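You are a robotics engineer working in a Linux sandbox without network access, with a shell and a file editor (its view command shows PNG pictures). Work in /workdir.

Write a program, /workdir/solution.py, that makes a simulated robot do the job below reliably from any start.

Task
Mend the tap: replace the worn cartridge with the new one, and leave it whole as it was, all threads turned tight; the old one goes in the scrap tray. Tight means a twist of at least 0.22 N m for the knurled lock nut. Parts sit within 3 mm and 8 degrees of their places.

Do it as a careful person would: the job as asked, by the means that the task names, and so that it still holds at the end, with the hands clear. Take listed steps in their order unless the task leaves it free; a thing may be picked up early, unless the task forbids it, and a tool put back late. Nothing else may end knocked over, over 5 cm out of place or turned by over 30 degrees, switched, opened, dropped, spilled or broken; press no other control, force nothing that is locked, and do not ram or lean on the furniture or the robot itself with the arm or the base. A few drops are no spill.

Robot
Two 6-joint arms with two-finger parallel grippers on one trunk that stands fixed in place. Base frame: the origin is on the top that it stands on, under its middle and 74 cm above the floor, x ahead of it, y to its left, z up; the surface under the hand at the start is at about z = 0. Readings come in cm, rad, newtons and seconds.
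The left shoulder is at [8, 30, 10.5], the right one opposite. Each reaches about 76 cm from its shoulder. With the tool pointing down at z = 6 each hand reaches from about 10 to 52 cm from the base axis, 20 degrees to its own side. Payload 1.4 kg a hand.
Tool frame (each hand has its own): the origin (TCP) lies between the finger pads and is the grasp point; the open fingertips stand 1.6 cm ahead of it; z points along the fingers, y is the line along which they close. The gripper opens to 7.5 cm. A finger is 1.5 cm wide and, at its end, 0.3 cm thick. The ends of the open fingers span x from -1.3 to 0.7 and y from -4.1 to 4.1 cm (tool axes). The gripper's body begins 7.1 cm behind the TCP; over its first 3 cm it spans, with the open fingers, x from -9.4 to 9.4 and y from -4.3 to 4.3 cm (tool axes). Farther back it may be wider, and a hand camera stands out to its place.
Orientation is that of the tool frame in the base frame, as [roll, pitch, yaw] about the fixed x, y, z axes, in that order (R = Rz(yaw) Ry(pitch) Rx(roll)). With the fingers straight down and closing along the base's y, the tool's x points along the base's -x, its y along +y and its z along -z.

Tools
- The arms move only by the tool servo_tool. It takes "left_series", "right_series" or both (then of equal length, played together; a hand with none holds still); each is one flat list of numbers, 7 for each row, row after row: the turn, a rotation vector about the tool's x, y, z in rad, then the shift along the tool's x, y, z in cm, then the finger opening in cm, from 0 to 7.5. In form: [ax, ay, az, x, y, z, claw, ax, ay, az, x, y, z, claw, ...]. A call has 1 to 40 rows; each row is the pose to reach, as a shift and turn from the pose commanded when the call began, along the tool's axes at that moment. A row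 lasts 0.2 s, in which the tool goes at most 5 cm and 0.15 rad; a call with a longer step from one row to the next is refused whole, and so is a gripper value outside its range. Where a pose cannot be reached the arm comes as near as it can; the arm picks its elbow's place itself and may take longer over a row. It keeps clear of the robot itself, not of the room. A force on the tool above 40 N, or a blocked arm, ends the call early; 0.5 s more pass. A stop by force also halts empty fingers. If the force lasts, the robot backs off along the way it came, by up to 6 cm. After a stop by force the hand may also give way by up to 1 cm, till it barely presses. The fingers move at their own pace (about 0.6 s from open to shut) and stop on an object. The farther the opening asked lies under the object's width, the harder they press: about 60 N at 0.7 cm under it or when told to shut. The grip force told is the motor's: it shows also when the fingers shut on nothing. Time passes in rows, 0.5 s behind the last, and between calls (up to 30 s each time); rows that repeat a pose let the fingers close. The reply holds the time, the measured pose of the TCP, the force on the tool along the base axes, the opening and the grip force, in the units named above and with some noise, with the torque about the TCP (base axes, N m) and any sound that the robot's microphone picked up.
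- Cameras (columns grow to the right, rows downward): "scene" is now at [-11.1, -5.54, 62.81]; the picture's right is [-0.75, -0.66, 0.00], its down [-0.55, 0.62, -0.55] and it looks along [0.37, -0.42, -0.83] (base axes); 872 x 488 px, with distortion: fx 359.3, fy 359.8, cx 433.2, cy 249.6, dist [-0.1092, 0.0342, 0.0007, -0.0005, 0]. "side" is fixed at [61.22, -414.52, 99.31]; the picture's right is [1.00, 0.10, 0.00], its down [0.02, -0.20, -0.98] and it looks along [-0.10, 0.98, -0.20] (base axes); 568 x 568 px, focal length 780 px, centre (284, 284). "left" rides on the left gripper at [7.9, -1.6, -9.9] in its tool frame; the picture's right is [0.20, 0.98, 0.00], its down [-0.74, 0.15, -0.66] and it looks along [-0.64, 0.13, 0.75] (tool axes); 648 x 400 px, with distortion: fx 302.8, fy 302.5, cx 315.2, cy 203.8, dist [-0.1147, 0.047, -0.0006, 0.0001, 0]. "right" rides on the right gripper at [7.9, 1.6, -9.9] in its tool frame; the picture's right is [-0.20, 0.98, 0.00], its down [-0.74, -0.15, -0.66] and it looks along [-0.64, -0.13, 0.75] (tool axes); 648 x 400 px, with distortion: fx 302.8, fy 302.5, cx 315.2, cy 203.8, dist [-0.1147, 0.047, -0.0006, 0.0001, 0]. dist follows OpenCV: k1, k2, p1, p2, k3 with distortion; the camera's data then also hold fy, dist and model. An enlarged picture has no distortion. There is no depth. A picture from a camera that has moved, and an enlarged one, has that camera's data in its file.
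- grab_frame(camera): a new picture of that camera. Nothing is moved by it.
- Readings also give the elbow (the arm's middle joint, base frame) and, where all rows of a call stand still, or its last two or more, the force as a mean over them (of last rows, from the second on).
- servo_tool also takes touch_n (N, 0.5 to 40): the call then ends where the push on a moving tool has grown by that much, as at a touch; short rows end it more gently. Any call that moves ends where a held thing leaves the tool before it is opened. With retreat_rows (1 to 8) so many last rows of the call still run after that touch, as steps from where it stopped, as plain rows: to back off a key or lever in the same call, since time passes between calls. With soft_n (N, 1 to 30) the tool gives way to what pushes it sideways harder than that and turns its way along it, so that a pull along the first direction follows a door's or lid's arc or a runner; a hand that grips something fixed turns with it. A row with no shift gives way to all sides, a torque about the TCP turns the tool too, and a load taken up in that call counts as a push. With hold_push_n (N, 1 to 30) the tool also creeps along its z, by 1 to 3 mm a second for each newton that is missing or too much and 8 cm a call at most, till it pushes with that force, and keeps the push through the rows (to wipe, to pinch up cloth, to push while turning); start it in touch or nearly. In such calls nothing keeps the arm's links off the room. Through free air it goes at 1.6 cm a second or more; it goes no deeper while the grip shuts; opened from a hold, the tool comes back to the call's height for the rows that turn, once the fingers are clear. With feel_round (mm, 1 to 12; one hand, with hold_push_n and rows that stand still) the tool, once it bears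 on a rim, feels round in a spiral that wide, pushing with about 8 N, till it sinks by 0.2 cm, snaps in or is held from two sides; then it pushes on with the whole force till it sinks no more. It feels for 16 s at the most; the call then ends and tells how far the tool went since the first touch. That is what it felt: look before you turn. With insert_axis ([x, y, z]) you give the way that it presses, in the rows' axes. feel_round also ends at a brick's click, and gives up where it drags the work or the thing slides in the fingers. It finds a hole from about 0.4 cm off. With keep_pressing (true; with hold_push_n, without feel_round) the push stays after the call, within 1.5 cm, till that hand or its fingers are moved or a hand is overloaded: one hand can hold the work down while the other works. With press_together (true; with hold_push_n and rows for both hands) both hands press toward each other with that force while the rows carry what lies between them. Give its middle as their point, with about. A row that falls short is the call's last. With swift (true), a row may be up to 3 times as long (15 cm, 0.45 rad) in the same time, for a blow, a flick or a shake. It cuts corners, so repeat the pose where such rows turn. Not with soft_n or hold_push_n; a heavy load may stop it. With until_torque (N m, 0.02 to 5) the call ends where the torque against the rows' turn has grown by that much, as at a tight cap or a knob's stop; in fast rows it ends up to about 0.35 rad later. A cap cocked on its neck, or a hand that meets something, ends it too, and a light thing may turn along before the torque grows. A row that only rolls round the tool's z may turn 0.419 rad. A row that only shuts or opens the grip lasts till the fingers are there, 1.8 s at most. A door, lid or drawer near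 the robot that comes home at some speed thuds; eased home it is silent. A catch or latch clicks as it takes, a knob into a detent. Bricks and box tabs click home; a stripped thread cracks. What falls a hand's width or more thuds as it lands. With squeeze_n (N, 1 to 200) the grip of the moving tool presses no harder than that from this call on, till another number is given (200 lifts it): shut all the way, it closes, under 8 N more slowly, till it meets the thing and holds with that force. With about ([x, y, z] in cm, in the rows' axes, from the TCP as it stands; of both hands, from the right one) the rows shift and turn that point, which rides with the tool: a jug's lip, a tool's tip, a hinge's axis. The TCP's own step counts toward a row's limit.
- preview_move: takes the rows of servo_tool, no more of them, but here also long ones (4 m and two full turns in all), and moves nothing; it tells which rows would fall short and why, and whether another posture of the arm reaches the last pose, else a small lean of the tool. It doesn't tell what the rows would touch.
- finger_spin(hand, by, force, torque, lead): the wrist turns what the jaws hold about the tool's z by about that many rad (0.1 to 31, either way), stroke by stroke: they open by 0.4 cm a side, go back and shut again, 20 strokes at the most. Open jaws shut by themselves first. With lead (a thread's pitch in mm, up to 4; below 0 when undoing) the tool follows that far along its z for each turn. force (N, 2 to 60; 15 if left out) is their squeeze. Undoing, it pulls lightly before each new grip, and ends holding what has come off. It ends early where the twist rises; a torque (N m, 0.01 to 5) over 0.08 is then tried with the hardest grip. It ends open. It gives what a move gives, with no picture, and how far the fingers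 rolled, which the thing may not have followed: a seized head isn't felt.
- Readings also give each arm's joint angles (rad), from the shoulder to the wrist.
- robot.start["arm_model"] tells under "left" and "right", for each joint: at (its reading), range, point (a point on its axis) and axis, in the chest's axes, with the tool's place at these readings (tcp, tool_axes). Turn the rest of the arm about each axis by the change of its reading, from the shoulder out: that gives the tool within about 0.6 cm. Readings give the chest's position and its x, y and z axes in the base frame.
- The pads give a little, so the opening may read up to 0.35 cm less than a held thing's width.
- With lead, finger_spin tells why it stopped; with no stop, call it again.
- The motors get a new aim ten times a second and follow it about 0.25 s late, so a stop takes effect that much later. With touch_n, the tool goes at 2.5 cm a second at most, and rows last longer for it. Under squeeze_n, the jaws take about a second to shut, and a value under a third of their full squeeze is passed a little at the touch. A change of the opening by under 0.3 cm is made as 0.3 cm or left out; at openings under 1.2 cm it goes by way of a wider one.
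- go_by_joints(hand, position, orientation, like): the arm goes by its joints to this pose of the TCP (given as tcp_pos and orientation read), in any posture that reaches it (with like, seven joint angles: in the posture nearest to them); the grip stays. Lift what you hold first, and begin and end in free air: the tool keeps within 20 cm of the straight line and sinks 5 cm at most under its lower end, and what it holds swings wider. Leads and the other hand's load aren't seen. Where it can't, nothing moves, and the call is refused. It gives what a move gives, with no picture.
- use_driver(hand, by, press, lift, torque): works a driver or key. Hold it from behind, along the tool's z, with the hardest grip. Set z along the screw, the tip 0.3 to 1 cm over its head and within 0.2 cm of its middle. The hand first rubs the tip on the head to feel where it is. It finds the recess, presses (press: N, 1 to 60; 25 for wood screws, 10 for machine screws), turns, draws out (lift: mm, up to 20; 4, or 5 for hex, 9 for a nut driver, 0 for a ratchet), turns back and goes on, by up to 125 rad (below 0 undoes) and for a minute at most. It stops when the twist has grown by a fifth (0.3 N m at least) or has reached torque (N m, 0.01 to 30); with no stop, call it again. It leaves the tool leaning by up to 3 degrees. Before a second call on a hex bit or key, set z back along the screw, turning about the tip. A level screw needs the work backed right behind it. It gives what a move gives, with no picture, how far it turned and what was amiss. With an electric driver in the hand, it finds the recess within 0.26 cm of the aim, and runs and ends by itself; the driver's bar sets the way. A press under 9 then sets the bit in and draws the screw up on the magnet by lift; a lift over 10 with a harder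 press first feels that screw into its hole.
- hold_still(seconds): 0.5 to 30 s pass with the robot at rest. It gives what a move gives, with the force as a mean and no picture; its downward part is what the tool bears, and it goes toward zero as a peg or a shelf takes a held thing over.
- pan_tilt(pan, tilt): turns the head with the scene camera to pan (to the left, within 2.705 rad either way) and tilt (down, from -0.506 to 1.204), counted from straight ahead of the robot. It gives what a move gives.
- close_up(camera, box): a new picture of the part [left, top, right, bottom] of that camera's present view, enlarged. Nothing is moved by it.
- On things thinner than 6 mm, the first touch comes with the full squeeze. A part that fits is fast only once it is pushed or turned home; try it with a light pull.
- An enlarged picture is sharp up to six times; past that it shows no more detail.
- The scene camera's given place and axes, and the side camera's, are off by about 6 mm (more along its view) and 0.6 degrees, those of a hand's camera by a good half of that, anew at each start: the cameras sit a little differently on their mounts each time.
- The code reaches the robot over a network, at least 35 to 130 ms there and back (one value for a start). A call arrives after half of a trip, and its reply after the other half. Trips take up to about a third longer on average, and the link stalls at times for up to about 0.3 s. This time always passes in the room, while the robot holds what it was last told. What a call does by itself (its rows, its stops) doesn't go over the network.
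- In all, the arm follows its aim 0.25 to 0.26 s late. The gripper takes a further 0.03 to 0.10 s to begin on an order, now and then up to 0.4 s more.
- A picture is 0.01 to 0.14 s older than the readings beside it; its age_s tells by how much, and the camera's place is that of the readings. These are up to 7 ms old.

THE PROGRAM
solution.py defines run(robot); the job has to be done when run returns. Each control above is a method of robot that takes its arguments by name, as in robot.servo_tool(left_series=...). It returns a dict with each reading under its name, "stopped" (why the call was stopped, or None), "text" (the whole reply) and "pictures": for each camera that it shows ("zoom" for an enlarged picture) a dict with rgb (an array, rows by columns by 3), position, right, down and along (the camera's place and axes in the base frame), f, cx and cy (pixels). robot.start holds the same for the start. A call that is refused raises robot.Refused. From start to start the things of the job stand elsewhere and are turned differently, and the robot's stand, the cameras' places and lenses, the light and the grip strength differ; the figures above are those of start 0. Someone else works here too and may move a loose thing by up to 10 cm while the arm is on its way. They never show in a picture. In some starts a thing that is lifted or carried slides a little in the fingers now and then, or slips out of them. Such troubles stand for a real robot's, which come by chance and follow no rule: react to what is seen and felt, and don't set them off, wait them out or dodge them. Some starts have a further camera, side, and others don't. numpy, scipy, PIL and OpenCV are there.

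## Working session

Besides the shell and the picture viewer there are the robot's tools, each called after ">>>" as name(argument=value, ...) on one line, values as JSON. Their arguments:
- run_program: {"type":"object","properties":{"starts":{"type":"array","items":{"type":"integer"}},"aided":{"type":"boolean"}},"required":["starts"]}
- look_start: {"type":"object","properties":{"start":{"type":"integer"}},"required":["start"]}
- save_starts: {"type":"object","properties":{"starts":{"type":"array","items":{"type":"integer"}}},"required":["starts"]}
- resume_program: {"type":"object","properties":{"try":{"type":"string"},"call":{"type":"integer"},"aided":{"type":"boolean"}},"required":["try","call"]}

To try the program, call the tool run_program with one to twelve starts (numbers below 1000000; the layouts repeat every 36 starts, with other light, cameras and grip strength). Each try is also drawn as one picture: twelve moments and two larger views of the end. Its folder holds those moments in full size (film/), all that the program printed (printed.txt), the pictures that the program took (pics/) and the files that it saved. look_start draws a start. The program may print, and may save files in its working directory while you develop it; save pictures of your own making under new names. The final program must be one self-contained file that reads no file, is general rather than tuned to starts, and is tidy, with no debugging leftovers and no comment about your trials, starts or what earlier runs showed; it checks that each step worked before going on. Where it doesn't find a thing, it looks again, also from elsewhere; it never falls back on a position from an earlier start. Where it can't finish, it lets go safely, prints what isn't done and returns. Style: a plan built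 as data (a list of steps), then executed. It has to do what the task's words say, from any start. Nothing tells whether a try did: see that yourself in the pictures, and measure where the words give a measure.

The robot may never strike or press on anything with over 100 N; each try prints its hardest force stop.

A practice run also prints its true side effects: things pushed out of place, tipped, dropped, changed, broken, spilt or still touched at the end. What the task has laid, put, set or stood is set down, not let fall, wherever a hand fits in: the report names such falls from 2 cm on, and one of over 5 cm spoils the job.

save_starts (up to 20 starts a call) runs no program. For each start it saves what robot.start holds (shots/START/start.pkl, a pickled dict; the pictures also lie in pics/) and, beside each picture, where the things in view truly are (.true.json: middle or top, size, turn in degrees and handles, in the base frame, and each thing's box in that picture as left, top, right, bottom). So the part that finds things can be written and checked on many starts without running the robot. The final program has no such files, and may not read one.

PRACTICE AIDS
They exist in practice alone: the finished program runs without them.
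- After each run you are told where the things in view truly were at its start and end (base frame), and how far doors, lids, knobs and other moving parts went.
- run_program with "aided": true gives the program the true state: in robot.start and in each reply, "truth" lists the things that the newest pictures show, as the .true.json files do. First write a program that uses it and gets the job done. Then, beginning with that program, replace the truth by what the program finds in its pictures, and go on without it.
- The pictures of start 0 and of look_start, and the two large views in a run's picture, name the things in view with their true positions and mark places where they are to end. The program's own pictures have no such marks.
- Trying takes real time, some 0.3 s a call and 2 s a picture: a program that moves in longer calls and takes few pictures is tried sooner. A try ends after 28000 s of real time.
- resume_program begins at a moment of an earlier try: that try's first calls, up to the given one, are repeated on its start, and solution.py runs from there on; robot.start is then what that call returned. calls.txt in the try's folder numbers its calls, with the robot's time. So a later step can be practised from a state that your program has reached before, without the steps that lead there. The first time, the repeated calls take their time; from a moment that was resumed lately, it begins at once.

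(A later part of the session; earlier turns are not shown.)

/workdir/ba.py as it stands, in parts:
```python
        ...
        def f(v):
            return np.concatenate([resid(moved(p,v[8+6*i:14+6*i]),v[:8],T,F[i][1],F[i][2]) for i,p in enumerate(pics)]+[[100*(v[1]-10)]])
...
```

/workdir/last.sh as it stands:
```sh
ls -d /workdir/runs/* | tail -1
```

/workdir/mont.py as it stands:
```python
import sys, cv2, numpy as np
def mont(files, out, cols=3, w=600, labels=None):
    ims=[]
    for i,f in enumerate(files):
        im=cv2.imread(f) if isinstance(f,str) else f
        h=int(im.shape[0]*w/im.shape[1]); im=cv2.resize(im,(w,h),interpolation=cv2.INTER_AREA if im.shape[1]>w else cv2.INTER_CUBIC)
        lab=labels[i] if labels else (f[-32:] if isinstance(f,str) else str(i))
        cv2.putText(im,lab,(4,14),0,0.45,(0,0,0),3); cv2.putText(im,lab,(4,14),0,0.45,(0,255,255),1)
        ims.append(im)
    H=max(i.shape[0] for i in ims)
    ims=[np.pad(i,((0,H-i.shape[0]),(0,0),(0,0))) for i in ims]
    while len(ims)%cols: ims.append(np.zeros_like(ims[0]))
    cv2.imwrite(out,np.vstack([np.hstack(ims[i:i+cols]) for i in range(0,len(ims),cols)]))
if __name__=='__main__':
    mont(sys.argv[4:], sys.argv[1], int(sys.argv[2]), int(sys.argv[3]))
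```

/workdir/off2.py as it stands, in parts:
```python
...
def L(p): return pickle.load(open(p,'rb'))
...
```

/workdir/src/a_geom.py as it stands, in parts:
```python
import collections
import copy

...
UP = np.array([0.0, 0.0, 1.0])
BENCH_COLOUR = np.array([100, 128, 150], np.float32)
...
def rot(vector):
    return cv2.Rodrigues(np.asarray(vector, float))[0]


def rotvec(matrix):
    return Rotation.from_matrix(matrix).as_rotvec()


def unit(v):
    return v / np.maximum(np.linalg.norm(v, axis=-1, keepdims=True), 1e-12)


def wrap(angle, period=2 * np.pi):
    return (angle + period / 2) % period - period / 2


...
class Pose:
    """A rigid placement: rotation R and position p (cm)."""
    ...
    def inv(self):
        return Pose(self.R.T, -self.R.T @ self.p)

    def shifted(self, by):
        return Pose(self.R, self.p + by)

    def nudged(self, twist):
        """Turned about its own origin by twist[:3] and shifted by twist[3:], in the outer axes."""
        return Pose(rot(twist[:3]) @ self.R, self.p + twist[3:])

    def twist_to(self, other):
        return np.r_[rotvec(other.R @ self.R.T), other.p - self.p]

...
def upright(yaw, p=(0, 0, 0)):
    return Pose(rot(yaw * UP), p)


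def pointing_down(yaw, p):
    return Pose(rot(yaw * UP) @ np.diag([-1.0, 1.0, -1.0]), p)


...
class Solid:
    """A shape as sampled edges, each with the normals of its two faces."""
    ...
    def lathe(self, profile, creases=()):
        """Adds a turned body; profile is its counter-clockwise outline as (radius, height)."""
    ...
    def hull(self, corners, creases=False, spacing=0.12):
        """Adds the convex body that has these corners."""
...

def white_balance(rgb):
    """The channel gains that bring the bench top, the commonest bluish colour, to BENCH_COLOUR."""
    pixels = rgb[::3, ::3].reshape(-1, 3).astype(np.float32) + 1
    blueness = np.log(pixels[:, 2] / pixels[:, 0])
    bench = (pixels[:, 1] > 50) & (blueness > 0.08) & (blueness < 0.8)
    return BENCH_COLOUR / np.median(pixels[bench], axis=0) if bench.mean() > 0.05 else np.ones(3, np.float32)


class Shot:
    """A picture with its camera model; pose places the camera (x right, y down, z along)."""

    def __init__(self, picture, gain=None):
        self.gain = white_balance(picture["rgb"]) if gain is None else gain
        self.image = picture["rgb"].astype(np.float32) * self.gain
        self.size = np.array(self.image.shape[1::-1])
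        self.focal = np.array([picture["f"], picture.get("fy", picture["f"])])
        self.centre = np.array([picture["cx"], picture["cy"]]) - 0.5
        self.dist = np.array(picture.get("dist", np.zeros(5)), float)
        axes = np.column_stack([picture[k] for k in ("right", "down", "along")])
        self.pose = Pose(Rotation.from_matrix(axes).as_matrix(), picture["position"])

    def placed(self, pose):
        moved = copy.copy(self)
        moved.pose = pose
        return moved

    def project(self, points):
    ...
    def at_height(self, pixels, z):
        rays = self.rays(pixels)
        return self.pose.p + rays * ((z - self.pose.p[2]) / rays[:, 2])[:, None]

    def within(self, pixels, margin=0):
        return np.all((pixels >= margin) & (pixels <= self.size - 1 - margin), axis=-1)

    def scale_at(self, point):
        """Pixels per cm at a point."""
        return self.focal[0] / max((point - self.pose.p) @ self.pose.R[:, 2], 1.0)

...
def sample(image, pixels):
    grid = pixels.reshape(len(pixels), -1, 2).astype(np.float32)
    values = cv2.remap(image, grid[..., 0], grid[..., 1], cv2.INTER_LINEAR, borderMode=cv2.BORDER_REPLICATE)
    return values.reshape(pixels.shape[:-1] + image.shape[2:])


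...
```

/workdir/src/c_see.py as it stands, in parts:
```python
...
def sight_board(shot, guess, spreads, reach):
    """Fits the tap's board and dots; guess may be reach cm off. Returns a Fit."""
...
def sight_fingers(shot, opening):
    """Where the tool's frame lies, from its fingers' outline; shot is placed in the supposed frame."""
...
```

View /workdir/view/a.png

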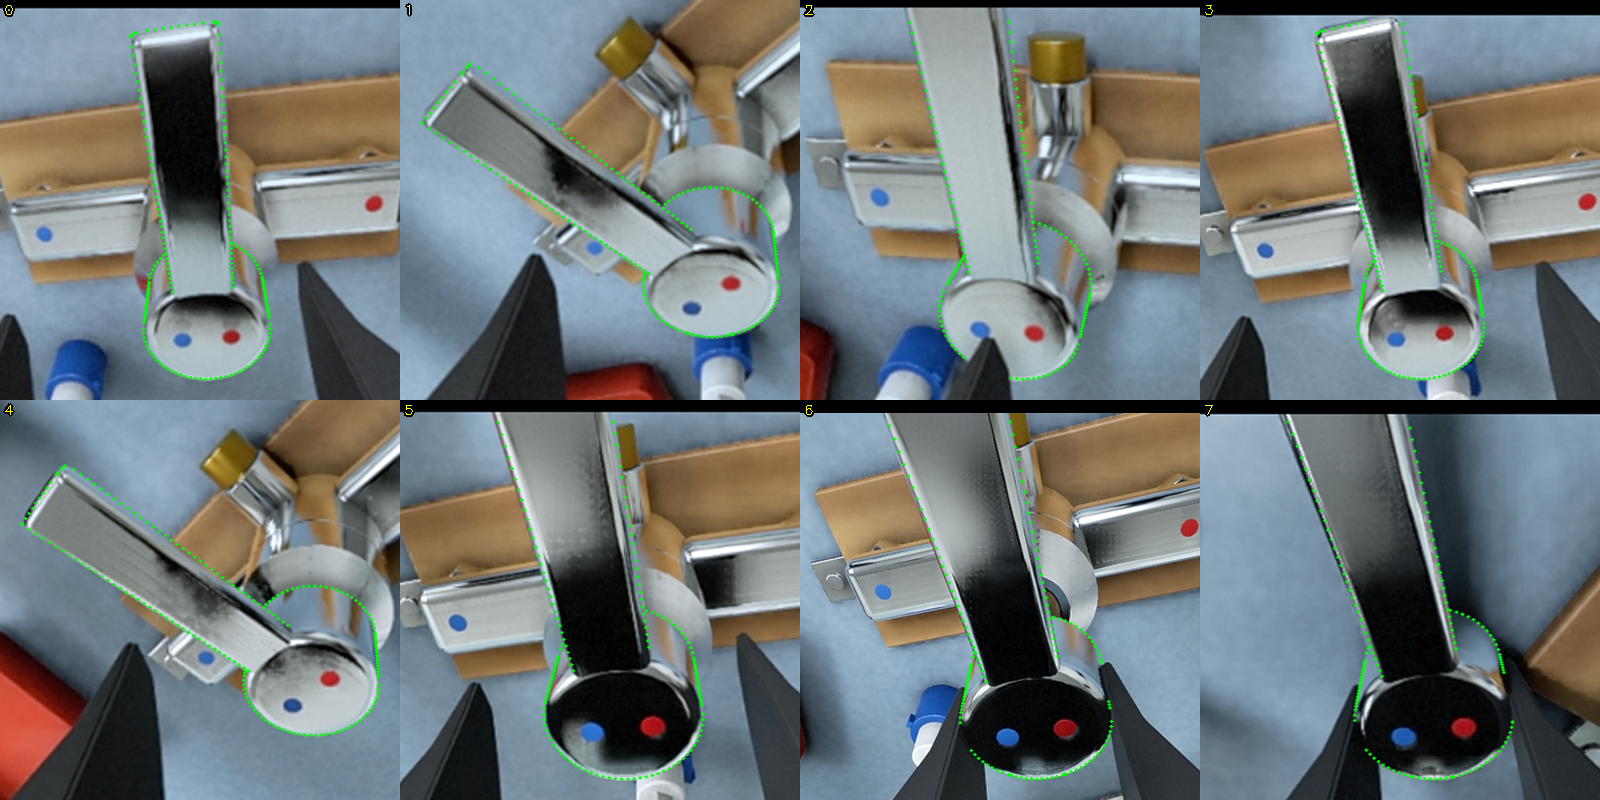

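```bash
cd /workdir
cat > src/b_parts.py <<'E'


# ---------------------------------------------------------------- what the things look like

BOARD = np.array([4.49, 9.99, 0.2, 0.67])
BODY_DOTS = np.array([(0, 7.505, 3.557), (0, -7.505, 3.557)])
LEVER_DOTS = np.array([(0, 0.8, 2.864), (0, -0.8, 2.864)])
TRAY = np.array([6.5, 5.5, 2.8])
TRAY_FLOOR = 0.4
FINGER_OUTLINE = np.array([(0.63, 0.63, -0.5), (0.604, 0.278, 1.575), (0.604, 0, 1.575),
                           (-0.47, 0, 1.585), (-1.665, 0, 0.3), (-4.135, 0.16, -2.5)])


def fingers_solid(opening):
    solid = Solid()
    waist = [(x, y, -0.7) for x in (0.65, -2.6) for y in (0, 0.7)]
    tip = [(x, y, 1.62) for x in (0.65, -0.5) for y in (0, 0.32)] + [(-1.7, 0, 0.3)]
    root = [(x, y, -7.1) for x in (0.65, -7) for y in (0, 2.5)] + [(0.65, 2.5, -5.4)]
    for side in (-1, 1):
        for corners in (tip + waist, waist + root):
            solid.hull((np.array(corners) + [0, opening / 2, 0]) * [1, side, 1], spacing=0.9)
    return solid.box((-9.4, 2.2), (-6.5, 6.5), (-10, -7.1), spacing=1.5)


def cartridge_body():
    return Solid().lathe([(0, 0), (1.58, 0), (1.75, 0.17), (1.75, 3.4), (1.65, 3.5), (1.2, 3.5),
                          (1.2, 5.54), (1.09, 5.65), (0, 5.65)], creases=(5,))


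def with_keys(solid):
    """Adds the cartridge's square stem and its two lugs."""
    solid.box((-0.445, 0.445), (-0.445, 0.445), (5.55, 7.6), spacing=0.07)
    for side in (-1, 1):
        solid.box((-0.235, 0.235), (1.6 * side, 2.045 * side), (2.66, 3.48), spacing=0.07)
    return solid


def lever_solid():
    handle = [(x, side * y, z) for side in (-1, 1) for x, low, high in ((-1.2, 1.99, 2.66), (-9.14, 3.1, 3.81))
              for y, z in ((0.79, low), (0.94, low + 0.15), (0.94, high - 0.15), (0.79, high))]
    return Solid().lathe([(0, 0), (2.1, 0), (2.1, 2.56), (1.79, 2.86), (0, 2.86)]).hull(handle, spacing=0.2)


@dataclasses.dataclass(eq=False)
class Part:
    """A part of the tap; its frame has the origin under its axis and, when fitted, the tap's axes."""

    name: str
    solid: Solid
    radius: float
    height: float
    width: float            # across the fingers
    grip: float             # height of the TCP over its foot
    squeeze: float
    seat: float             # height of its foot when it is fitted
    entry: float            # height of its foot where the close fit begins
    colour: str = ""
    symmetry: float = 0.0   # the turn after which it looks the same; 0 for round parts


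CARTRIDGE = dict(solid=with_keys(cartridge_body()), radius=2.05, height=7.6, width=2.4, grip=5.35, squeeze=40,
                 seat=3.6, entry=7.1, symmetry=np.pi)
WORN = Part("worn cartridge", **CARTRIDGE)
NEW = Part("new cartridge", colour="blue", **CARTRIDGE)
NUT = Part("lock nut", Solid().lathe([(2.1, 0), (2.37, 0), (2.45, 0.08), (2.45, 1.45), (2.37, 1.53), (1.315, 1.53),
                                      (1.255, 1.47), (1.255, 1.2), (2.1, 1.2)]),
           radius=2.45, height=1.53, width=4.9, grip=1.85, squeeze=40, seat=5.92, entry=8.05, colour="brass")
RING = Part("red ring", Solid().lathe([(1.34, 0), (1.62, 0), (1.7, 0.08), (1.7, 0.85), (1.62, 0.93), (1.34, 0.93),
                                       (1.26, 0.85), (1.26, 0.08)]),
            radius=1.7, height=0.93, width=3.4, grip=1.75, squeeze=25, seat=7.45, entry=9.25, colour="red")
DOME = Part("dome", Solid().lathe([(2.51, 0), (2.8, 0), (2.8, 1.92), (1.595, 3.25), (1.275, 3.25), (2.51, 1.82)],
                                  creases=(2, 3, 4)),
            radius=2.8, height=3.25, width=5.6, grip=1.95, squeeze=40, seat=5.8, entry=7.45)
LEVER = Part("lever", lever_solid(), radius=2.1, height=3.85, width=4.2, grip=2.2, squeeze=40, seat=9.3, entry=11.2,
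             symmetry=2 * np.pi)
E
sed -i 's/^import copy/import copy\nimport dataclasses/' src/a_geom.py
sed -i 's/^BENCH_COLOUR = .*/&\n\nFit = collections.namedtuple("Fit", "pose information support")/' src/a_geom.py
cat > src/e_hand.py <<'E'


# ---------------------------------------------------------------- the arm

JOINTS = [0, 1, 3, 4, 5, 6]


class Chain:
    """The arm's kinematics in terms of the motors' readings."""

    def __init__(self, model, chest):
        self.zero = np.array(model["at"])[JOINTS]
        self.low, self.high = (np.array(model["range"])[JOINTS] + [0.025, -0.025]).T
        self.points = np.array(model["point"])[JOINTS] + chest
        self.axes = unit(np.array(model["axis"])[JOINTS])
        self.tool = Pose(Rotation.from_matrix(np.transpose(model["tool_axes"])).as_matrix(), model["tcp"] + chest)

    def forward(self, q):
        """The tool's pose and the Jacobian of its twist."""
        link, points, axes = Pose(), [], []
        for point, axis, angle in zip(self.points, self.axes, q - self.zero):
            points.append(link @ point)
            axes.append(link.R @ axis)
            turn = rot(axis * angle)
            link = link @ Pose(turn, point - turn @ point)
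        tool = link @ self.tool
        return tool, np.c_[axes, np.cross(axes, tool.p - points)].T

    def inverse(self, pose, q, offsets):
        """Readings that bring the tool to pose; at a joint's limit the tool leans instead."""
        weights = np.array([2, 2, 2, 1, 1, 1.0])
        for _ in range(25):
            tool, jacobian = self.forward(q + offsets)
            jacobian, miss = weights[:, None] * jacobian, weights * tool.twist_to(pose)
            step = np.linalg.lstsq(jacobian, miss, rcond=None)[0]
            free = ~(((q >= self.high) & (step > 0)) | ((q <= self.low) & (step < 0)))
            step = np.linalg.lstsq(jacobian * free, miss, rcond=None)[0]
            size = np.abs(step).max()
            q = np.clip(q + step * min(1.0, 0.4 / max(size, 1e-9)), self.low, self.high)
            if size < 1e-3:
                break
        return q


class Hand:
    """One arm with its camera. Poses are true ones: the errors of the readings are calibrated away."""

    def __init__(self, robot, side):
        self.robot, self.side = robot, side
        self.chain = Chain(robot.start["arm_model"][side], np.array(robot.start["chest position"]))
        self.take_readings(robot.start)
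        self.aim = self.chain.forward(self.q)[0]
        self.opening = 7.5
        self.offsets, self.foot, self.fix = np.zeros(6), np.zeros(3), Pose()
        self.mount = self.aim.inv() @ Shot(robot.start["pictures"][side]).pose
        self.mount_seen = None
        self.views = []

    def take_readings(self, reply):
        self.q = np.array(reply[self.side + "_joint angles"])[JOINTS]
        self.force = np.array(reply[self.side + "_wrist_force"])
        self.torque = np.array(reply[self.side + "_ft_torque"])
        self.width = reply[self.side + "_gripper_width"]

    def modelled(self, q):
        return self.chain.forward(q + self.offsets)[0].shifted(self.foot)

    @property
    def tool(self):
        return self.fix @ self.modelled(self.q)

    def polar(self, point):
        """Bearing and distance of a point from the arm's foot."""
        x, y = point[:2] - self.chain.points[0, :2] - self.foot[:2]
        return np.arctan2(y, x), np.hypot(x, y)

    def joints_for(self, pose, near=None):
        if near is None:
            bearing = self.polar(pose.p)[0]
            near = np.array([bearing, 0.2, 1.9, 1.2, 1.57, np.clip(wrap(bearing - pose.yaw), -2, 2)])
        return self.chain.inverse((self.fix.inv() @ pose).shifted(-self.foot), near, self.offsets)

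    def reaches(self, pose, lean=0.01):
        miss = (self.fix @ self.modelled(self.joints_for(pose))).twist_to(pose)
        return np.linalg.norm(miss[:3]) < lean and np.linalg.norm(miss[3:]) < 0.3

    # Seeing

    def look(self):
        picture = self.robot.grab_frame(camera=self.side)["pictures"][self.side]
        return Shot(picture).placed(self.tool @ self.mount)

    def zoom(self, shot, points):
        """A close-up, from where shot was taken, of the part of it that shows these points."""
        return close_up(self.robot, self.side, shot, points).placed(self.tool @ self.mount)

    def fingers(self):
        return self.tool, fingers_solid(self.width)

    def find_mount(self):
        """Measures where the camera sits against the open fingers."""
        shot = self.zoom(self.look(), self.tool @ [(x, y, z) for x, z in ((1, 2.2), (-1, -1.5)) for y in (-5, 5)])
        fit = sight_fingers(shot.placed(self.mount), self.width)
        if fit.support < 0.5:
            return False
        self.mount_seen = self.mount, fit
        self.mount = fit.pose.inv() @ self.mount
        return True

    def sight_tap(self, tap, reach=1.0):
        """Looks at the tap's board and corrects the hand's pose by it. Returns the picture, or None."""
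        shot = self.look()
        fit = sight_board(shot, tap, [0.03 * reach] * 3 + [0.7 * reach] * 3, reach)
        if fit.support < 0.3:
            return None
        camera = tap @ fit.pose.inv() @ shot.pose
        carry = np.eye(6)
        carry[3:, :3] = np.cross(np.eye(3), camera.p - tap.p).T
        spread = carry @ np.linalg.inv(fit.information) @ carry.T + np.diag([0.002] * 3 + [0.04] * 3) ** 2
        if all(np.abs(q - self.q).max() > 0.08 for q, _, _ in self.views) and len(self.views) < 12:
            self.views.append((self.q, camera, np.linalg.inv(np.linalg.cholesky(spread))))
            self.calibrate()
        self.fix = camera @ self.mount.inv() @ self.modelled(self.q).inv()
        return shot.placed(camera)

    def calibrate(self):
        """Fits the joints' offsets, the arm's foot and the camera's mount to the views of the tap."""
        given, fingers = self.mount_seen
        trust = np.linalg.cholesky(fingers.information).T

        def misses(x):
            self.offsets, self.foot = x[:6], x[6:9]
            self.mount = fingers.pose.nudged(x[9:]).inv() @ given
            rows = [weight @ (self.modelled(q) @ self.mount).twist_to(camera) for q, camera, weight in self.views]
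            return np.concatenate(rows + [x[:6] / [0.03, 0.015, 0.015, 0.06, 0.06, 0.06], x[6:9] / [1, 1, 0.4],
                                          trust @ x[9:]])

        misses(least_squares(misses, np.r_[self.offsets, self.foot, np.zeros(6)], loss="soft_l1", f_scale=2,
                             x_scale="jac", max_nfev=15).x)

    # Moving

    def follow(self, poses, opening=None, step=2.5, turn=0.12, hold=1, **options):
        """Goes through the poses, by at most step cm and turn rad a row. Returns the last reply."""
        self.opening = self.opening if opening is None else opening
        q, aims = self.joints_for(poses[0], self.q), [self.aim]
        for pose in poses:
            q = self.joints_for(pose, q)
            aims.append(self.chain.forward(q)[0])
        legs = [a.twist_to(b) for a, b in zip(aims, aims[1:])]
        costs = [max(np.linalg.norm(leg[:3]) / turn, np.linalg.norm(leg[3:]) / step, 1e-6) for leg in legs]
        marks = np.r_[0, np.cumsum(costs)]
        shares = np.ones(int(np.ceil(marks[-1])) + (marks[-1] > 1.5))
        shares[[0, -1]] = 0.5
        stations = np.interp(np.cumsum(shares) / shares.sum() * marks[-1], marks, np.arange(len(marks)))
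        stations = np.minimum(stations, len(legs) - 1e-9)
        rows = [aims[int(s)].nudged(legs[int(s)] * (s % 1)) for s in stations] + [aims[-1]] * hold
        return self.play(rows, [self.opening] * len(rows), **options)

    def play(self, aims, openings, **options):
        """Sends poses, given as readings, as rows; a stop or a shortfall ends them early."""
        while True:
            count = next((i for i, aim in enumerate(aims[:40]) if (self.aim.inv() @ aim).R.trace() < -0.9),
                         min(len(aims), 40))
            rows = [self.aim.inv() @ aim for aim in aims[:count]]
            series = [np.r_[rotvec(row.R), row.p, opening] for row, opening in zip(rows, openings)]
            reply = self.robot.servo_tool(**{self.side + "_series": np.ravel(series).tolist()}, **options)
            self.take_readings(reply)
            if reply["stopped"] or any("out of reach" in key for key in reply):
                self.rebase()
                return reply
            self.aim, aims, openings = aims[count - 1], aims[count:], openings[count:]
            if not aims:
                return reply

    def rebase(self):
        """Counts the next move from where the tool is, which takes up the arm's lag."""
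        self.aim = self.chain.forward(self.q)[0]

    def go(self, pose, **options):
        return self.follow([pose], **options)

    def set_opening(self, opening, **options):
        self.opening = opening
        return self.play([self.aim] * 2, [opening] * 2, **options)
E
cat >> src/c_see.py <<'E'


def close_up(robot, camera, shot, points):
    """An enlarged picture of the part of shot that shows these points."""
    pixels = shot.project(points)
    low, high = pixels.min(axis=0), pixels.max(axis=0)
    half = shot.size / 2 * np.clip(np.max((high - low) / shot.size), 0.17, 0.98)
    middle = np.clip((low + high) / 2, half + 1, shot.size - half - 1)
    box = np.r_[middle - half, middle + half].round().tolist()
    return Shot(robot.close_up(camera=camera, box=box)["pictures"]["zoom"], shot.gain)
E
cat > dev.py <<'E'


# ================================================================ DEV ONLY
import pickle, time
np.set_printoptions(precision=2, suppress=True, linewidth=220)
LOGF = open("log.txt", "w")
def log(*a): print(*a, file=LOGF, flush=True)
class Spy:
    def __init__(s, robot): s.r = robot; s.start = robot.start; s.Refused = robot.Refused; s.n = 0; s.last = robot.start; s.truth = robot.start.get("truth", []); s.t = 0
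    def __getattr__(s, name):
        def call(**kw):
            r = getattr(s.r, name)(**kw); s.n += 1
            if "truth" in r: s.truth = r["truth"]
            if "right_tcp_pos" in r: s.last = r; s.t = r["time"]
            if name == "servo_tool":
                h = "left" if "left_series" in kw else "right"; H = HANDS.get(h)
                ex = {k: v for k, v in r.items() if not k.startswith(("left_", "right_", "chest", "head ", "time", "text", "pictures", "stopped", "truth")) and "joints allow" not in k}
                if H: H.take_readings(r)
                T = REF[0].inv() @ H.tool
                log(f"{s.n} t{r['time']:.0f} n{len(kw[h+'_series'])//7}", T.p, f"yaw{T.yaw:.2f}", "tilt", np.degrees(T.R[:2, 2]).round(1), "F", np.round(r[h + "_wrist_force"], 1), "Tz", r[h + "_ft_torque"][2], "w", r[h + "_gripper_width"], r[h + "_finger_force"],
                    {k: v for k, v in kw.items() if "series" not in k} or "", (r["stopped"] or "")[:70], str(ex)[:200] if ex else "")
            return r
        return call
HANDS = {}; REF = [Pose()]
def tru(robot, name):
    return next((t for t in robot.truth if name in t["name"] and "centre" in t), None)
E
cat > exp.py <<'E'
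def run(robot):
    robot = Spy(robot); t = tru(robot, "dome"); tap = upright(0, (*t["centre"][:2], 0)); REF[0] = tap
    side = "right" if tap.p[1] < 0 else "left"; sg = 1 if side == "right" else -1
    h = HANDS[side] = Hand(robot, side)
    b = h.polar(tap.p)[0]
    h.follow([h.tool.shifted(2 * UP), pointing_down(.2 * sg, tap @ (5, -4 * sg, 16.5)), pointing_down(.2 * sg, tap @ (4, 0, 16.5))])
    log("mount", h.find_mount(), h.mount.p, h.mount_seen[1].support, np.sqrt(np.diag(np.linalg.inv(h.mount_seen[1].information))) * 10)
    def see(reach=1):
        before = h.tool; s = h.sight_tap(tap, reach); d = before.twist_to(h.tool)
        log("   see", s is not None, np.degrees(d[:3]), d[3:], "dq", np.degrees(h.offsets), h.foot, h.mount.p)
    see(4)
    for yaw, p in ((b + .7 * sg, (2, 2 * sg, 16.3)), (b - 1.5 * sg, (2, -2 * sg, 16.3)), (.1 * sg, (5, 0, 12.5)), (.1 * sg, (0, 0, 15.5))):
        if p[0] == 0: h.go(pointing_down(yaw, tap @ (5, 0, 15.5)))
        if p[2] < 14: h.go(pointing_down(yaw, tap @ (5, 0, 16)))
        h.go(pointing_down(yaw, tap @ p)); see(1.5)
    rng = np.random.default_rng(0)
    for k in range(4):
        h.go(pointing_down(.1 * sg + rng.normal() * .2, tap @ (rng.normal() * 3, rng.normal() * 3, 15.7)))
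        goal = pointing_down(.1 * sg, tap @ (0, 0, 15.3)); h.go(goal)
        for i in range(4):
            h.rebase()
            if k < 2: h.go(goal)
            else:
                q = h.joints_for(goal, h.q); wob = np.array([.008, .008, .008, .012, .012, .015])
                rows = [h.chain.forward(q + wob * a)[0] for a in (1.5, -1.2, .9, -.6, .3, 0, 0)]
                h.play(rows, [7.5] * len(rows))
        see()
        h.go(pointing_down(.1 * sg, tap @ (0, 0, 13.3)), step=.7); h.go(pointing_down(.1 * sg, tap @ (0, 0, 11.6)), step=.7); see()
        h.go(goal)
E
cat > mk.sh <<'E'
# usage: sh mk.sh [final|dev|exp]
case "$1" in
 final) cat src/*.py > solution.py;;
 exp) cat src/*.py dev.py exp.py > solution.py;;
 *) cat src/*.py dev.py devrun.py > solution.py;;
esac
python3 -m py_compile solution.py && wc -l solution.py
E
sh mk.sh exp
```

```text
752 solution.py
```

>>> run_program(starts=[1], aided=true)

```text
start 1: the program ran to its end; ended at 72 s after 58 calls; force stops 0; side effects: none; picture: runs/013_start1/film.png
truly, at the start (base frame, cm): new cartridge middle [34.4, -18.8, 3.8], turned -64.0 degrees; chrome dome cover middle [23.5, -10.0, 7.5], turned -90.0 degrees; tap lever middle [19.9, -10.0, 11.3], turned -90.0 degrees; scrap tray top [36.9, -31.8, 0.4], turned -25.0 degrees; scrap tray middle [36.9, -31.8, 1.4], turned -25.0 degrees; shower head carton middle [50.0, 42.0, 4.0], turned -99.0 degrees; cartridge carton middle [58.0, -41.0, 4.8], turned -99.0 degrees; leaflet middle [58.8, -3.0, 13.3], turned -88.0 degrees; shower hose carton middle [52.0, -62.0, 3.0], turned -99.0 degrees
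truly, at the end (base frame, cm): new cartridge middle [34.4, -18.8, 3.8], turned -64.0 degrees; chrome dome cover middle [23.5, -10.0, 7.5], turned -90.0 degrees; tap lever middle [19.9, -10.0, 11.3], turned -90.0 degrees; scrap tray top [36.9, -31.8, 0.4], turned -25.0 degrees; shower head carton middle [50.0, 42.0, 4.0], turned -99.0 degrees; scrap tray middle [36.9, -31.8, 1.4], turned -25.0 degrees; leaflet middle [58.8, -3.0, 13.3], turned -88.0 degrees
```

```bash
cd /workdir; cut -c1-150 $(sh last.sh)/log.txt
```

```text
1 t3 n13 [ 3.99  0.12 16.52] yaw0.21 tilt [-0.2  0.5] F [-3.6 -3.3 -3.1] Tz 0.08 w 7.5 0.1   
mount True [  7.88   1.59 -10.1 ] 0.92493737 [0.03 0.03 0.02 0.12 0.08 0.26]
   see True [-3.42 -0.82  3.21] [ 0.24 -0.82 -0.26] dq [ 0.61  0.28  0.18  1.01  3.18 -2.57] [ 0.17  0.14 -0.05] [  7.88   1.59 -10.1 ]
5 t7 n13 [ 2.02  1.9  16.28] yaw1.54 tilt [ 0.1 -0.5] F [3.7 4.4 2.5] Tz -0.03 w 7.5 0.0   
   see True [-0.44  0.22  0.04] [-0.01 -0.2  -0.22] dq [ 1.97 -0.19  0.5   1.47  3.18 -1.18] [ 0.96 -0.25 -0.25] [  7.87   1.57 -10.11]
7 t12 n21 [ 2.04 -1.97 16.27] yaw-0.63 tilt [-0.2 -0.3] F [3.8 2.8 2.5] Tz 0.05 w 7.5 0.0   
   see True [-0.4  -0.14  0.17] [-0.21  0.12  0.09] dq [ 1.74 -0.37  0.71  1.7   3.28 -1.48] [ 0.96  0.04 -0.29] [  7.89   1.58 -10.09]
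9 t14 n9 [ 5.04 -0.07 15.87] yaw0.09 tilt [ 0.4 -0. ] F [-4.3 -2.8 -3.8] Tz -0.04 w 7.5 0.1   
10 t16 n3 [ 4.87 -0.22 12.45] yaw0.10 tilt [-0.4 -0.7] F [5.2 3.7 1.9] Tz -0.05 w 7.5 0.0   
   see True [ 0.29  0.14 -0.36] [ 0.22 -0.14  0.1 ] dq [ 1.54 -0.35  0.41  1.9   3.23 -1.66] [ 0.91  0.04 -0.37] [  7.9    1.58 -10.08]
12 t17 n3 [ 5.    0.07 15.39] yaw0.10 tilt [0.2 0.2] F [-2.  -2.5 -3.1] Tz 0.04 w 7.5 0.0   
13 t19 n5 [-0.18 -0.17 15.39] yaw0.11 tilt [-0.3 -0.2] F [4.9 2.5 2.4] Tz 0.03 w 7.5 0.0   
   see True [-0.05 -0.18  0.2 ] [-0.16  0.03 -0.04] dq [ 1.61 -0.35  0.43  1.9   3.35 -1.6 ] [ 0.89  0.06 -0.35] [  7.9    1.58 -10.08]
15 t20 n2 [-0.53  2.   15.7 ] yaw0.13 tilt [0.3 0.3] F [-4.2 -3.3 -2.6] Tz 0.03 w 7.5 0.0   
16 t21 n2 [-0.24 -0.02 15.28] yaw0.10 tilt [-0.1 -0.2] F [2.7 3.6 3. ] Tz -0.04 w 7.5 0.1   
17 t22 n2 [-0.03 -0.07 15.32] yaw0.10 tilt [-0.  -0.1] F [-3.9 -2.2 -2. ] Tz -0.03 w 7.5 0.1   
18 t23 n2 [ 0.04 -0.01 15.32] yaw0.10 tilt [-0.1 -0.1] F [-3.6 -2.3 -3. ] Tz -0.04 w 7.5 0.1   
19 t24 n2 [ 0.04 -0.01 15.32] yaw0.10 tilt [-0.1 -0.1] F [-4.6 -2.3 -1.8] Tz -0.05 w 7.5 0.0   
20 t25 n2 [ 0.04 -0.01 15.32] yaw0.10 tilt [-0.1 -0.1] F [-4.3 -1.9 -1.5] Tz -0.05 w 7.5 0.2   
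   see True [ 0.01 -0.16  0.24] [-0.09  0.03  0.04] dq [ 1.61 -0.35  0.43  1.9   3.35 -1.6 ] [ 0.89  0.06 -0.35] [  7.9    1.58 -10.08]
22 t27 n5 [ 0.08  0.13 13.34] yaw0.10 tilt [0.2 0.1] F [0.3 0.4 2.5] Tz -0.03 w 7.5 0.1   
23 t28 n5 [ 0.1   0.05 11.65] yaw0.10 tilt [ 0.1 -0. ] F [0.8 1.6 1.3] Tz -0.08 w 7.5 0.1   
   see True [ 0.02  0.01 -0.04] [ 0.06 -0.04 -0.  ] dq [ 1.67 -0.33  0.55  1.74  3.43 -1.58] [ 0.86  0.04 -0.27] [  7.9    1.58 -10.08]
25 t30 n3 [ 0.23  0.15 15.14] yaw0.11 tilt [0.6 0.5] F [-0.1  0.1 -1.6] Tz 0.01 w 7.5 0.0   
26 t30 n2 [-1.44  1.23 15.5 ] yaw0.13 tilt [0.5 0.5] F [ 0.   0.  -2.5] Tz 0.04 w 7.5 0.0   
27 t32 n2 [-0.01  0.08 15.31] yaw0.10 tilt [0.3 0.2] F [-1.9 -0.3  0.4] Tz -0.02 w 7.5 0.0   
28 t32 n2 [-0.01 -0.   15.32] yaw0.10 tilt [0.3 0.2] F [0.3 1.9 1.3] Tz -0.06 w 7.5 0.0   
29 t34 n2 [ 0.13  0.02 15.17] yaw0.10 tilt [ 0. -0.] F [-3.9 -2.2 -2.7] Tz -0.02 w 7.5 0.1   
30 t34 n2 [ 0.12  0.01 15.27] yaw0.10 tilt [0.1 0. ] F [-3.7 -2.  -1.5] Tz -0.02 w 7.5 0.1   
31 t35 n2 [ 0.05 -0.06 15.28] yaw0.10 tilt [-0.  -0.1] F [3.2 1.8 2. ] Tz 0.01 w 7.5 0.2   
   see True [ 0.03 -0.08  0.05] [-0.01  0.12 -0.05] dq [ 1.67 -0.33  0.55  1.74  3.43 -1.58] [ 0.86  0.04 -0.27] [  7.9    1.58 -10.08]
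33 t37 n5 [-0.13 -0.18 13.33] yaw0.10 tilt [-0.4 -0.5] F [4.2 3.7 2.3] Tz -0.03 w 7.5 0.0   
34 t39 n5 [-0.13 -0.11 11.76] yaw0.10 tilt [-0.3 -0.4] F [2.1 2.5 1.3] Tz -0.03 w 7.5 0.0   
   see True [-0.03  0.17 -0.1 ] [ 0.   -0.11  0.02] dq [ 1.67 -0.33  0.55  1.74  3.43 -1.58] [ 0.86  0.04 -0.27] [  7.9    1.58 -10.08]
36 t40 n3 [-0.   -0.02 15.33] yaw0.10 tilt [0.1 0.1] F [-3.2 -2.8 -1.8] Tz -0.02 w 7.5 0.1   
37 t42 n5 [ 2.88 -2.   15.8 ] yaw0.35 tilt [0.  0.1] F [-3.  -2.6 -3.6] Tz -0.05 w 7.5 0.1   
38 t43 n5 [-0.05 -0.15 15.34] yaw0.11 tilt [-0.7 -0.5] F [ 2.4  0.7 -0.1] Tz 0.01 w 7.5 0.0   
39 t45 n7 [-0.08  0.05 15.34] yaw0.09 tilt [0.  0.3] F [4.1 2.7 2.1] Tz 0.03 w 7.5 0.0   
40 t47 n7 [-0.05  0.2  15.3 ] yaw0.10 tilt [-0.   0.1] F [-4.1 -2.9 -3.2] Tz -0.02 w 7.5 0.0   
41 t49 n7 [ 0.02 -0.06 15.25] yaw0.10 tilt [ 0.1 -0.2] F [-3.7 -1.9 -1.5] Tz 0.01 w 7.5 0.1   
42 t51 n7 [ 0.09 -0.05 15.36] yaw0.10 tilt [0.2 0.1] F [-0.5 -1.9 -0.5] Tz 0.01 w 7.5 0.1   
   see True [ 0.04 -0.06 -0.11] [ 0.01 -0.01  0.03] dq [ 1.67 -0.33  0.55  1.74  3.43 -1.58] [ 0.86  0.04 -0.27] [  7.9    1.58 -10.08]
44 t53 n5 [ 0.09 -0.07 13.35] yaw0.10 tilt [ 0.1 -0.1] F [1.6 3.  1.9] Tz 0.02 w 7.5 0.1   
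45 t54 n5 [ 0.04 -0.05 11.59] yaw0.10 tilt [ 0.1 -0.1] F [2.3 1.7 1.1] Tz -0.02 w 7.5 0.1   
   see True [-0.14  0.18 -0.03] [-0.02 -0.07 -0.06] dq [ 1.67 -0.33  0.55  1.74  3.43 -1.58] [ 0.86  0.04 -0.27] [  7.9    1.58 -10.08]
47 t56 n4 [ 0.21 -0.01 15.31] yaw0.10 tilt [0.5 0.3] F [-2.5 -1.9 -2.5] Tz 0.0 w 7.5 0.0   
48 t58 n5 [-1.62  0.27 15.71] yaw-0.15 tilt [0.4 0.3] F [2.9 2.8 1.9] Tz 0.01 w 7.5 0.1   
49 t59 n5 [-0.1  -0.09 15.3 ] yaw0.09 tilt [ 0.  -0.1] F [-3.1 -2.4 -1.8] Tz -0.02 w 7.5 0.0   
50 t61 n7 [ 0.13  0.16 15.33] yaw0.11 tilt [0.4 0.2] F [-3.4 -1.8 -2.9] Tz 0.02 w 7.5 0.0   
51 t63 n7 [ 0.04 -0.06 15.29] yaw0.10 tilt [-0. -0.] F [ 0.4 -0.2 -0.5] Tz 0.03 w 7.5 0.1   
52 t65 n7 [ 0.   -0.04 15.3 ] yaw0.10 tilt [-0.2 -0.1] F [1.8 2.6 2.2] Tz -0.04 w 7.5 0.0   
53 t67 n7 [ 0.   -0.06 15.27] yaw0.10 tilt [0. 0.] F [2.8 3.5 1.3] Tz -0.03 w 7.5 0.0   
   see True [0.   0.05 0.2 ] [-0.1   0.09 -0.02] dq [ 1.67 -0.33  0.55  1.74  3.43 -1.58] [ 0.86  0.04 -0.27] [  7.9    1.58 -10.08]
55 t69 n5 [-0.14 -0.01 13.31] yaw0.10 tilt [-0.3 -0.2] F [1.7 2.1 1. ] Tz -0.03 w 7.5 0.1   
56 t70 n5 [-0.19 -0.06 11.63] yaw0.10 tilt [-0.2 -0.1] F [ 0.5  2.2 -1.3] Tz -0.02 w 7.5 0.1   
   see True [-0.02 -0.07  0.03] [ 0.05 -0.02  0.  ] dq [ 1.67 -0.33  0.55  1.74  3.43 -1.58] [ 0.86  0.04 -0.27] [  7.9    1.58 -10.08]
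58 t72 n3 [ 0.22  0.1  15.22] yaw0.10 tilt [0.4 0.4] F [-3.6 -3.  -3.2] Tz -0.01 w 7.5 0.1   
```

```bash
cd /workdir
python3 - <<'E'
s=open('src/a_geom.py').read()
a=s.index('def white_balance'); b=s.index('class Shot:')
s=s[:a]+s[b:]
s=s.replace('''    def __init__(self, picture, gain=None):
        self.gain = white_balance(picture["rgb"]) if gain is None else gain
        self.image = picture["rgb"].astype(np.float32) * self.gain
''','''    def __init__(self, picture, gain=1.0):
        self.gain = np.float32(gain)
        self.image = picture["rgb"].astype(np.float32) * self.gain
''')
open('src/a_geom.py','w').write(s)
s=open('src/e_hand.py').read()
s=s.replace('''        return Shot(picture).placed(self.tool @ self.mount)
''','''        if self.gain is None:
            self.gain = white_balance(Shot(picture))
        return Shot(picture, self.gain).placed(self.tool @ self.mount)
''').replace("self.mount_seen = None\n","self.mount_seen = self.gain = None\n")
open('src/e_hand.py','w').write(s)
E
cat > src/d_scene.py <<'E'


# ---------------------------------------------------------------- the bench, seen from above

CELL = 0.5
BENCH_GRID = np.stack(np.meshgrid(np.arange(-10, 66, CELL), np.arange(-70, 70, CELL), indexing="ij"), -1)


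def cell_of(points):
    index = np.round((np.asarray(points)[..., :2] - BENCH_GRID[0, 0]) / CELL).astype(int)
    return tuple(np.moveaxis(np.clip(index, 0, np.array(BENCH_GRID.shape[:2]) - 1), -1, 0))


def white_balance(shot):
    """The channel gains that bring the bench top in front of the robot to BENCH_COLOUR."""
    pixels = shot.project([(x, y, 0) for x in range(4, 41) for y in range(-50, 51)])
    colours = sample(shot.image, pixels[shot.within(pixels)]) + 1
    bluish = (colours[:, 1] > 50) & (colours[:, 2] > 1.05 * colours[:, 0]) & (colours[:, 2] < 2.4 * colours[:, 0])
    return BENCH_COLOUR / np.median(colours[bluish], axis=0) if bluish.sum() > 30 else 1.0


def coloured(image, name):
    """Which pixels of a white-balanced image have the named colour."""
    r, g, b = np.moveaxis(image + 1, -1, 0)
    if name == "bench":
        return (np.abs(np.log(b / r) - 0.42) < 0.2) & (np.abs(np.log(g / r) - 0.26) < 0.12) & (g > 42) & (g < 190)
    if name == "red":
        return (r - g) / (r + g + 30) > 0.33
    if name == "blue":
        return ((b - r) / (b + r + 30) > 0.4) & (b > 1.4 * g)
    yellowness = (r - b) / (r + b + 30)
    return (g > 0.55 * r) & (g < 0.95 * r) & (yellowness > (0.3 if name == "brass" else 0.15))


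def from_above(shot, mask, z):
    """The mask as it lies on the bench's grid at height z; 0 where the picture doesn't reach."""
    pixels = shot.project(np.dstack([BENCH_GRID, np.full(BENCH_GRID.shape[:2], z)]))
    return sample(mask.astype(np.float32), pixels) * shot.within(pixels)


def find_slab(shots, colour, half, z):
    """The place and turn at which a coloured rectangle fits the pictures best, with its score."""
    inner = np.max([from_above(s, coloured(s.image, colour), z) for s in shots], axis=0)
    bench = np.max([from_above(s, coloured(s.image, "bench"), z) for s in shots], axis=0)
    steps = np.arange(-28, 29) * CELL
    around = np.stack(np.meshgrid(steps, steps, indexing="ij"), -1)
    best = 0.0, None
    for yaw in np.radians(np.arange(-90, 90, 5)):
        beyond = np.max(np.abs(around @ rot(yaw * UP)[:2, :2]) - half, axis=-1)
        body, rim = np.clip(0.5 - beyond / CELL, 0, 1), np.clip(1.5 - np.abs(beyond - 1.0) / CELL, 0, 1)
        body, rim = (np.float32(k / k.sum()) for k in (body, rim))
        fill = cv2.filter2D(inner, -1, body)
        score = np.sqrt(np.abs(fill)) * (fill + cv2.filter2D(bench - inner, -1, rim) - 2 * cv2.filter2D(bench, -1, body))
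        peak = np.unravel_index(score.argmax(), score.shape)
        if score[peak] > best[0]:
            best = score[peak], upright(yaw, (*BENCH_GRID[peak], 0))
    return best[1], best[0]


def find_tap(shot):
    """The tap's frame: origin on the bench under its axis, y toward the red dot. None if not seen."""
    guess, score = find_slab([shot], "wood", BOARD[:2], 0.5)
    if score < 0.2:
        return None
    spreads = [1e-4, 1e-4, 0.1, 2, 2, 1e-3]
    fit = sight_board(shot, guess, spreads, 1.0)
    around = np.array([(x, y, 0) for x in (-0.25, 0, 0.25) for y in (-0.25, 0, 0.25)])
    red, blue = (sample(shot.image[..., 0] - shot.image[..., 2], shot.project(fit.pose @ (dot + around))).mean()
                 for dot in BODY_DOTS)
    if fit.support < 0.2 or abs(red - blue) < 25:
        return None
    return upright(fit.pose.yaw + np.pi * (red < blue), (*fit.pose.p[:2], 0))


def find_tray(shots):
    pose, score = find_slab(shots, "red", TRAY[:2] + 0.6, TRAY[2] / 2)
    return pose if score > 0.5 else None


def blue_things(shot):
    """Places on the bench of blue things as large as a cartridge's body, the likeliest first."""
    count, labels, stats, centres = cv2.connectedComponentsWithStats(coloured(shot.image, "blue").astype(np.uint8))
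    bench, found = coloured(shot.image, "bench"), []
    for i in range(1, count):
        place = shot.at_height(centres[i], 1.7)[0]
        area = stats[i, 4] / shot.scale_at(place) ** 2
        if 2.5 < area < 22 and 0 < place[0] < 60 and abs(place[1]) < 65:
            ring = shot.project([place * [1, 1, 0] + 4 * rot(a * UP)[0] for a in np.arange(24) * np.pi / 12])
            on_bench = sample(bench.astype(np.float32), ring).mean()
            if on_bench > 0.2:
                found.append((on_bench * min(area, 9), place * [1, 1, 0]))
    return [place for _, place in sorted(found, key=lambda f: -f[0])]
E
cat > t9.py <<'E'
from off2 import *
import time
ims=[]
for s in range(20):
    d=L(f'shots/{s}/start.pkl'); p=d['pictures']['scene']; sh=Shot(p,white_balance(Shot(p)))
    T={t['name']:t for t in json.load(open(glob.glob(f'shots/{s}/pics/*scene.true.json')[0]))['things'] if 'centre' in t}
    t0=time.time(); tap=find_tap(sh); tray,sc=find_slab([sh],'red',TRAY[:2]+.6,1.4); c=blue_things(sh)
    e=lambda p,n: (p[:2]-T[n]['centre'][:2]).round(1) if n in T else None
    print(s,'tap',tap and (e(tap.p,'chrome dome cover'),round(np.degrees(tap.yaw),1)),round(find_slab([sh],'wood',BOARD[:2],.5)[1],2),'tray',round(sc,2),tray and e(tray.p,'scrap tray'),tray and 'scrap tray' in T and round(wrap(np.degrees(tray.yaw)-T['scrap tray']['yaw'],180)),'cart',[e(x,'new cartridge') for x in c],round(time.time()-t0,1))
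    if s in(0,3,9,18):
        im=np.dstack([from_above(sh,coloured(sh.image,k),0) for k in('bench','wood','red')]); ims.append((im[::-1,::-1]*255).astype(np.uint8))
mont(ims,'view/a.png',2,560)
E
python3 t9.py
```

```text
0 tap (array([0.7, 0.6]), np.float64(0.0)) 0.83 tray 1.08 [1.2 1.1] 89 cart [array([0.1, 0.8]), array([ 25. , -19.6])] 1.1
1 tap (array([0.2, 0.1]), np.float64(0.2)) 0.85 tray 1.57 [0.6 0.3] 0 cart [array([-0.7,  0.5]), array([ 21.3, -20.3])] 1.1
2 tap (array([1.3, 0.3]), np.float64(-0.4)) 0.82 tray 0.27 [ 2.  -1.1] 3 cart [array([1. , 0.2]), array([ 23.8, -20.5])] 1.1
3 tap (array([-0.3,  0.2]), np.float64(0.0)) 0.82 tray 0.92 [-0.1  1.2] -1 cart [array([-1.1,  0.7]), array([ 25.7, -12.6])] 1.1
4 tap (array([0.3, 0.3]), np.float64(0.1)) 0.79 tray 1.45 [ 0.6 -0.4] 3 cart [array([0.1, 1.5]), array([ 13.8, -42.2])] 1.1
5 tap (array([0.1, 0.2]), np.float64(0.2)) 0.85 tray 1.6 [ 0.5 -0.1] 2 cart [] 1.1
6 tap (array([ 0.1, -0.7]), np.float64(-0.1)) 0.87 tray 1.15 [0.7 0.3] -90 cart [array([-0.5, -0.7]), array([ 21.8, -23.5])] 1.2
7 tap (array([0.3, 0.2]), np.float64(-0.1)) 0.8 tray 0.61 [ 0.6 -0.1] 2 cart [array([-0.5,  0.6])] 1.1
8 tap (array([0.3, 0.1]), np.float64(-0.8)) 0.8 tray 1.62 [-0.1 -0.1] -2 cart [array([-0.3,  0.2])] 1.2
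9 tap (array([-0. , -0.6]), np.float64(-0.3)) 0.87 tray 0.8 [-0.4  0.1] 86 cart [array([-0.6, -0.8])] 1.1
10 tap (array([ 0.1, -0.2]), np.float64(0.4)) 0.88 tray 0.63 [0.5 0.6] -2 cart [array([-0.5,  0.1]), array([ 22.6, -19. ])] 1.2
11 tap (array([0.2, 0.2]), np.float64(0.4)) 0.84 tray 0.83 [1.3 1.7] 5 cart [array([-0.4,  0.6]), array([ 18.1, -15.4])] 1.1
12 tap (array([-0.3,  0.5]), np.float64(-0.5)) 0.86 tray 1.1 [-0.4  0.6] 1 cart [array([-1.4,  0.4]), array([ 16.5, -29.6])] 1.1
13 tap (array([-1.6,  1.2]), np.float64(0.0)) 0.83 tray 0.91 [-1.3  1. ] -3 cart [array([-2.4,  1.1])] 1.2
14 tap (array([0.3, 0.9]), np.float64(-0.1)) 0.84 tray 0.79 [0.8 1.2] -4 cart [array([-0.4,  1.7])] 1.2
15 tap (array([ 0.1, -0.3]), np.float64(0.2)) 0.85 tray 0.91 [1.3 0.9] -89 cart [array([-0.7,  0.1])] 1.2
16 tap (array([0.2, 0.2]), np.float64(-0.4)) 0.87 tray 0.75 [0.2 1. ] -10 cart [array([-0.7,  0.5])] 1.2
17 tap (array([-0. , -1.1]), np.float64(-0.4)) 0.83 tray 1.08 [-0.4 -3. ] 86 cart [array([ 0.2, -0.3])] 1.2
18 tap (array([-0.4,  1.1]), np.float64(0.0)) 0.77 tray 1.69 [0.1 0.9] -1 cart [array([-0.9,  1. ]), array([ 16.5, -33. ]), array([  6.8, -45.1])] 1.2
19 tap (array([-0.7,  1.3]), np.float64(-0.4)) 0.83 tray 0.38 [-1.2  1.9] -9 cart [array([-1.3,  1.7]), array([ 43. , -24.4])] 1.2
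```

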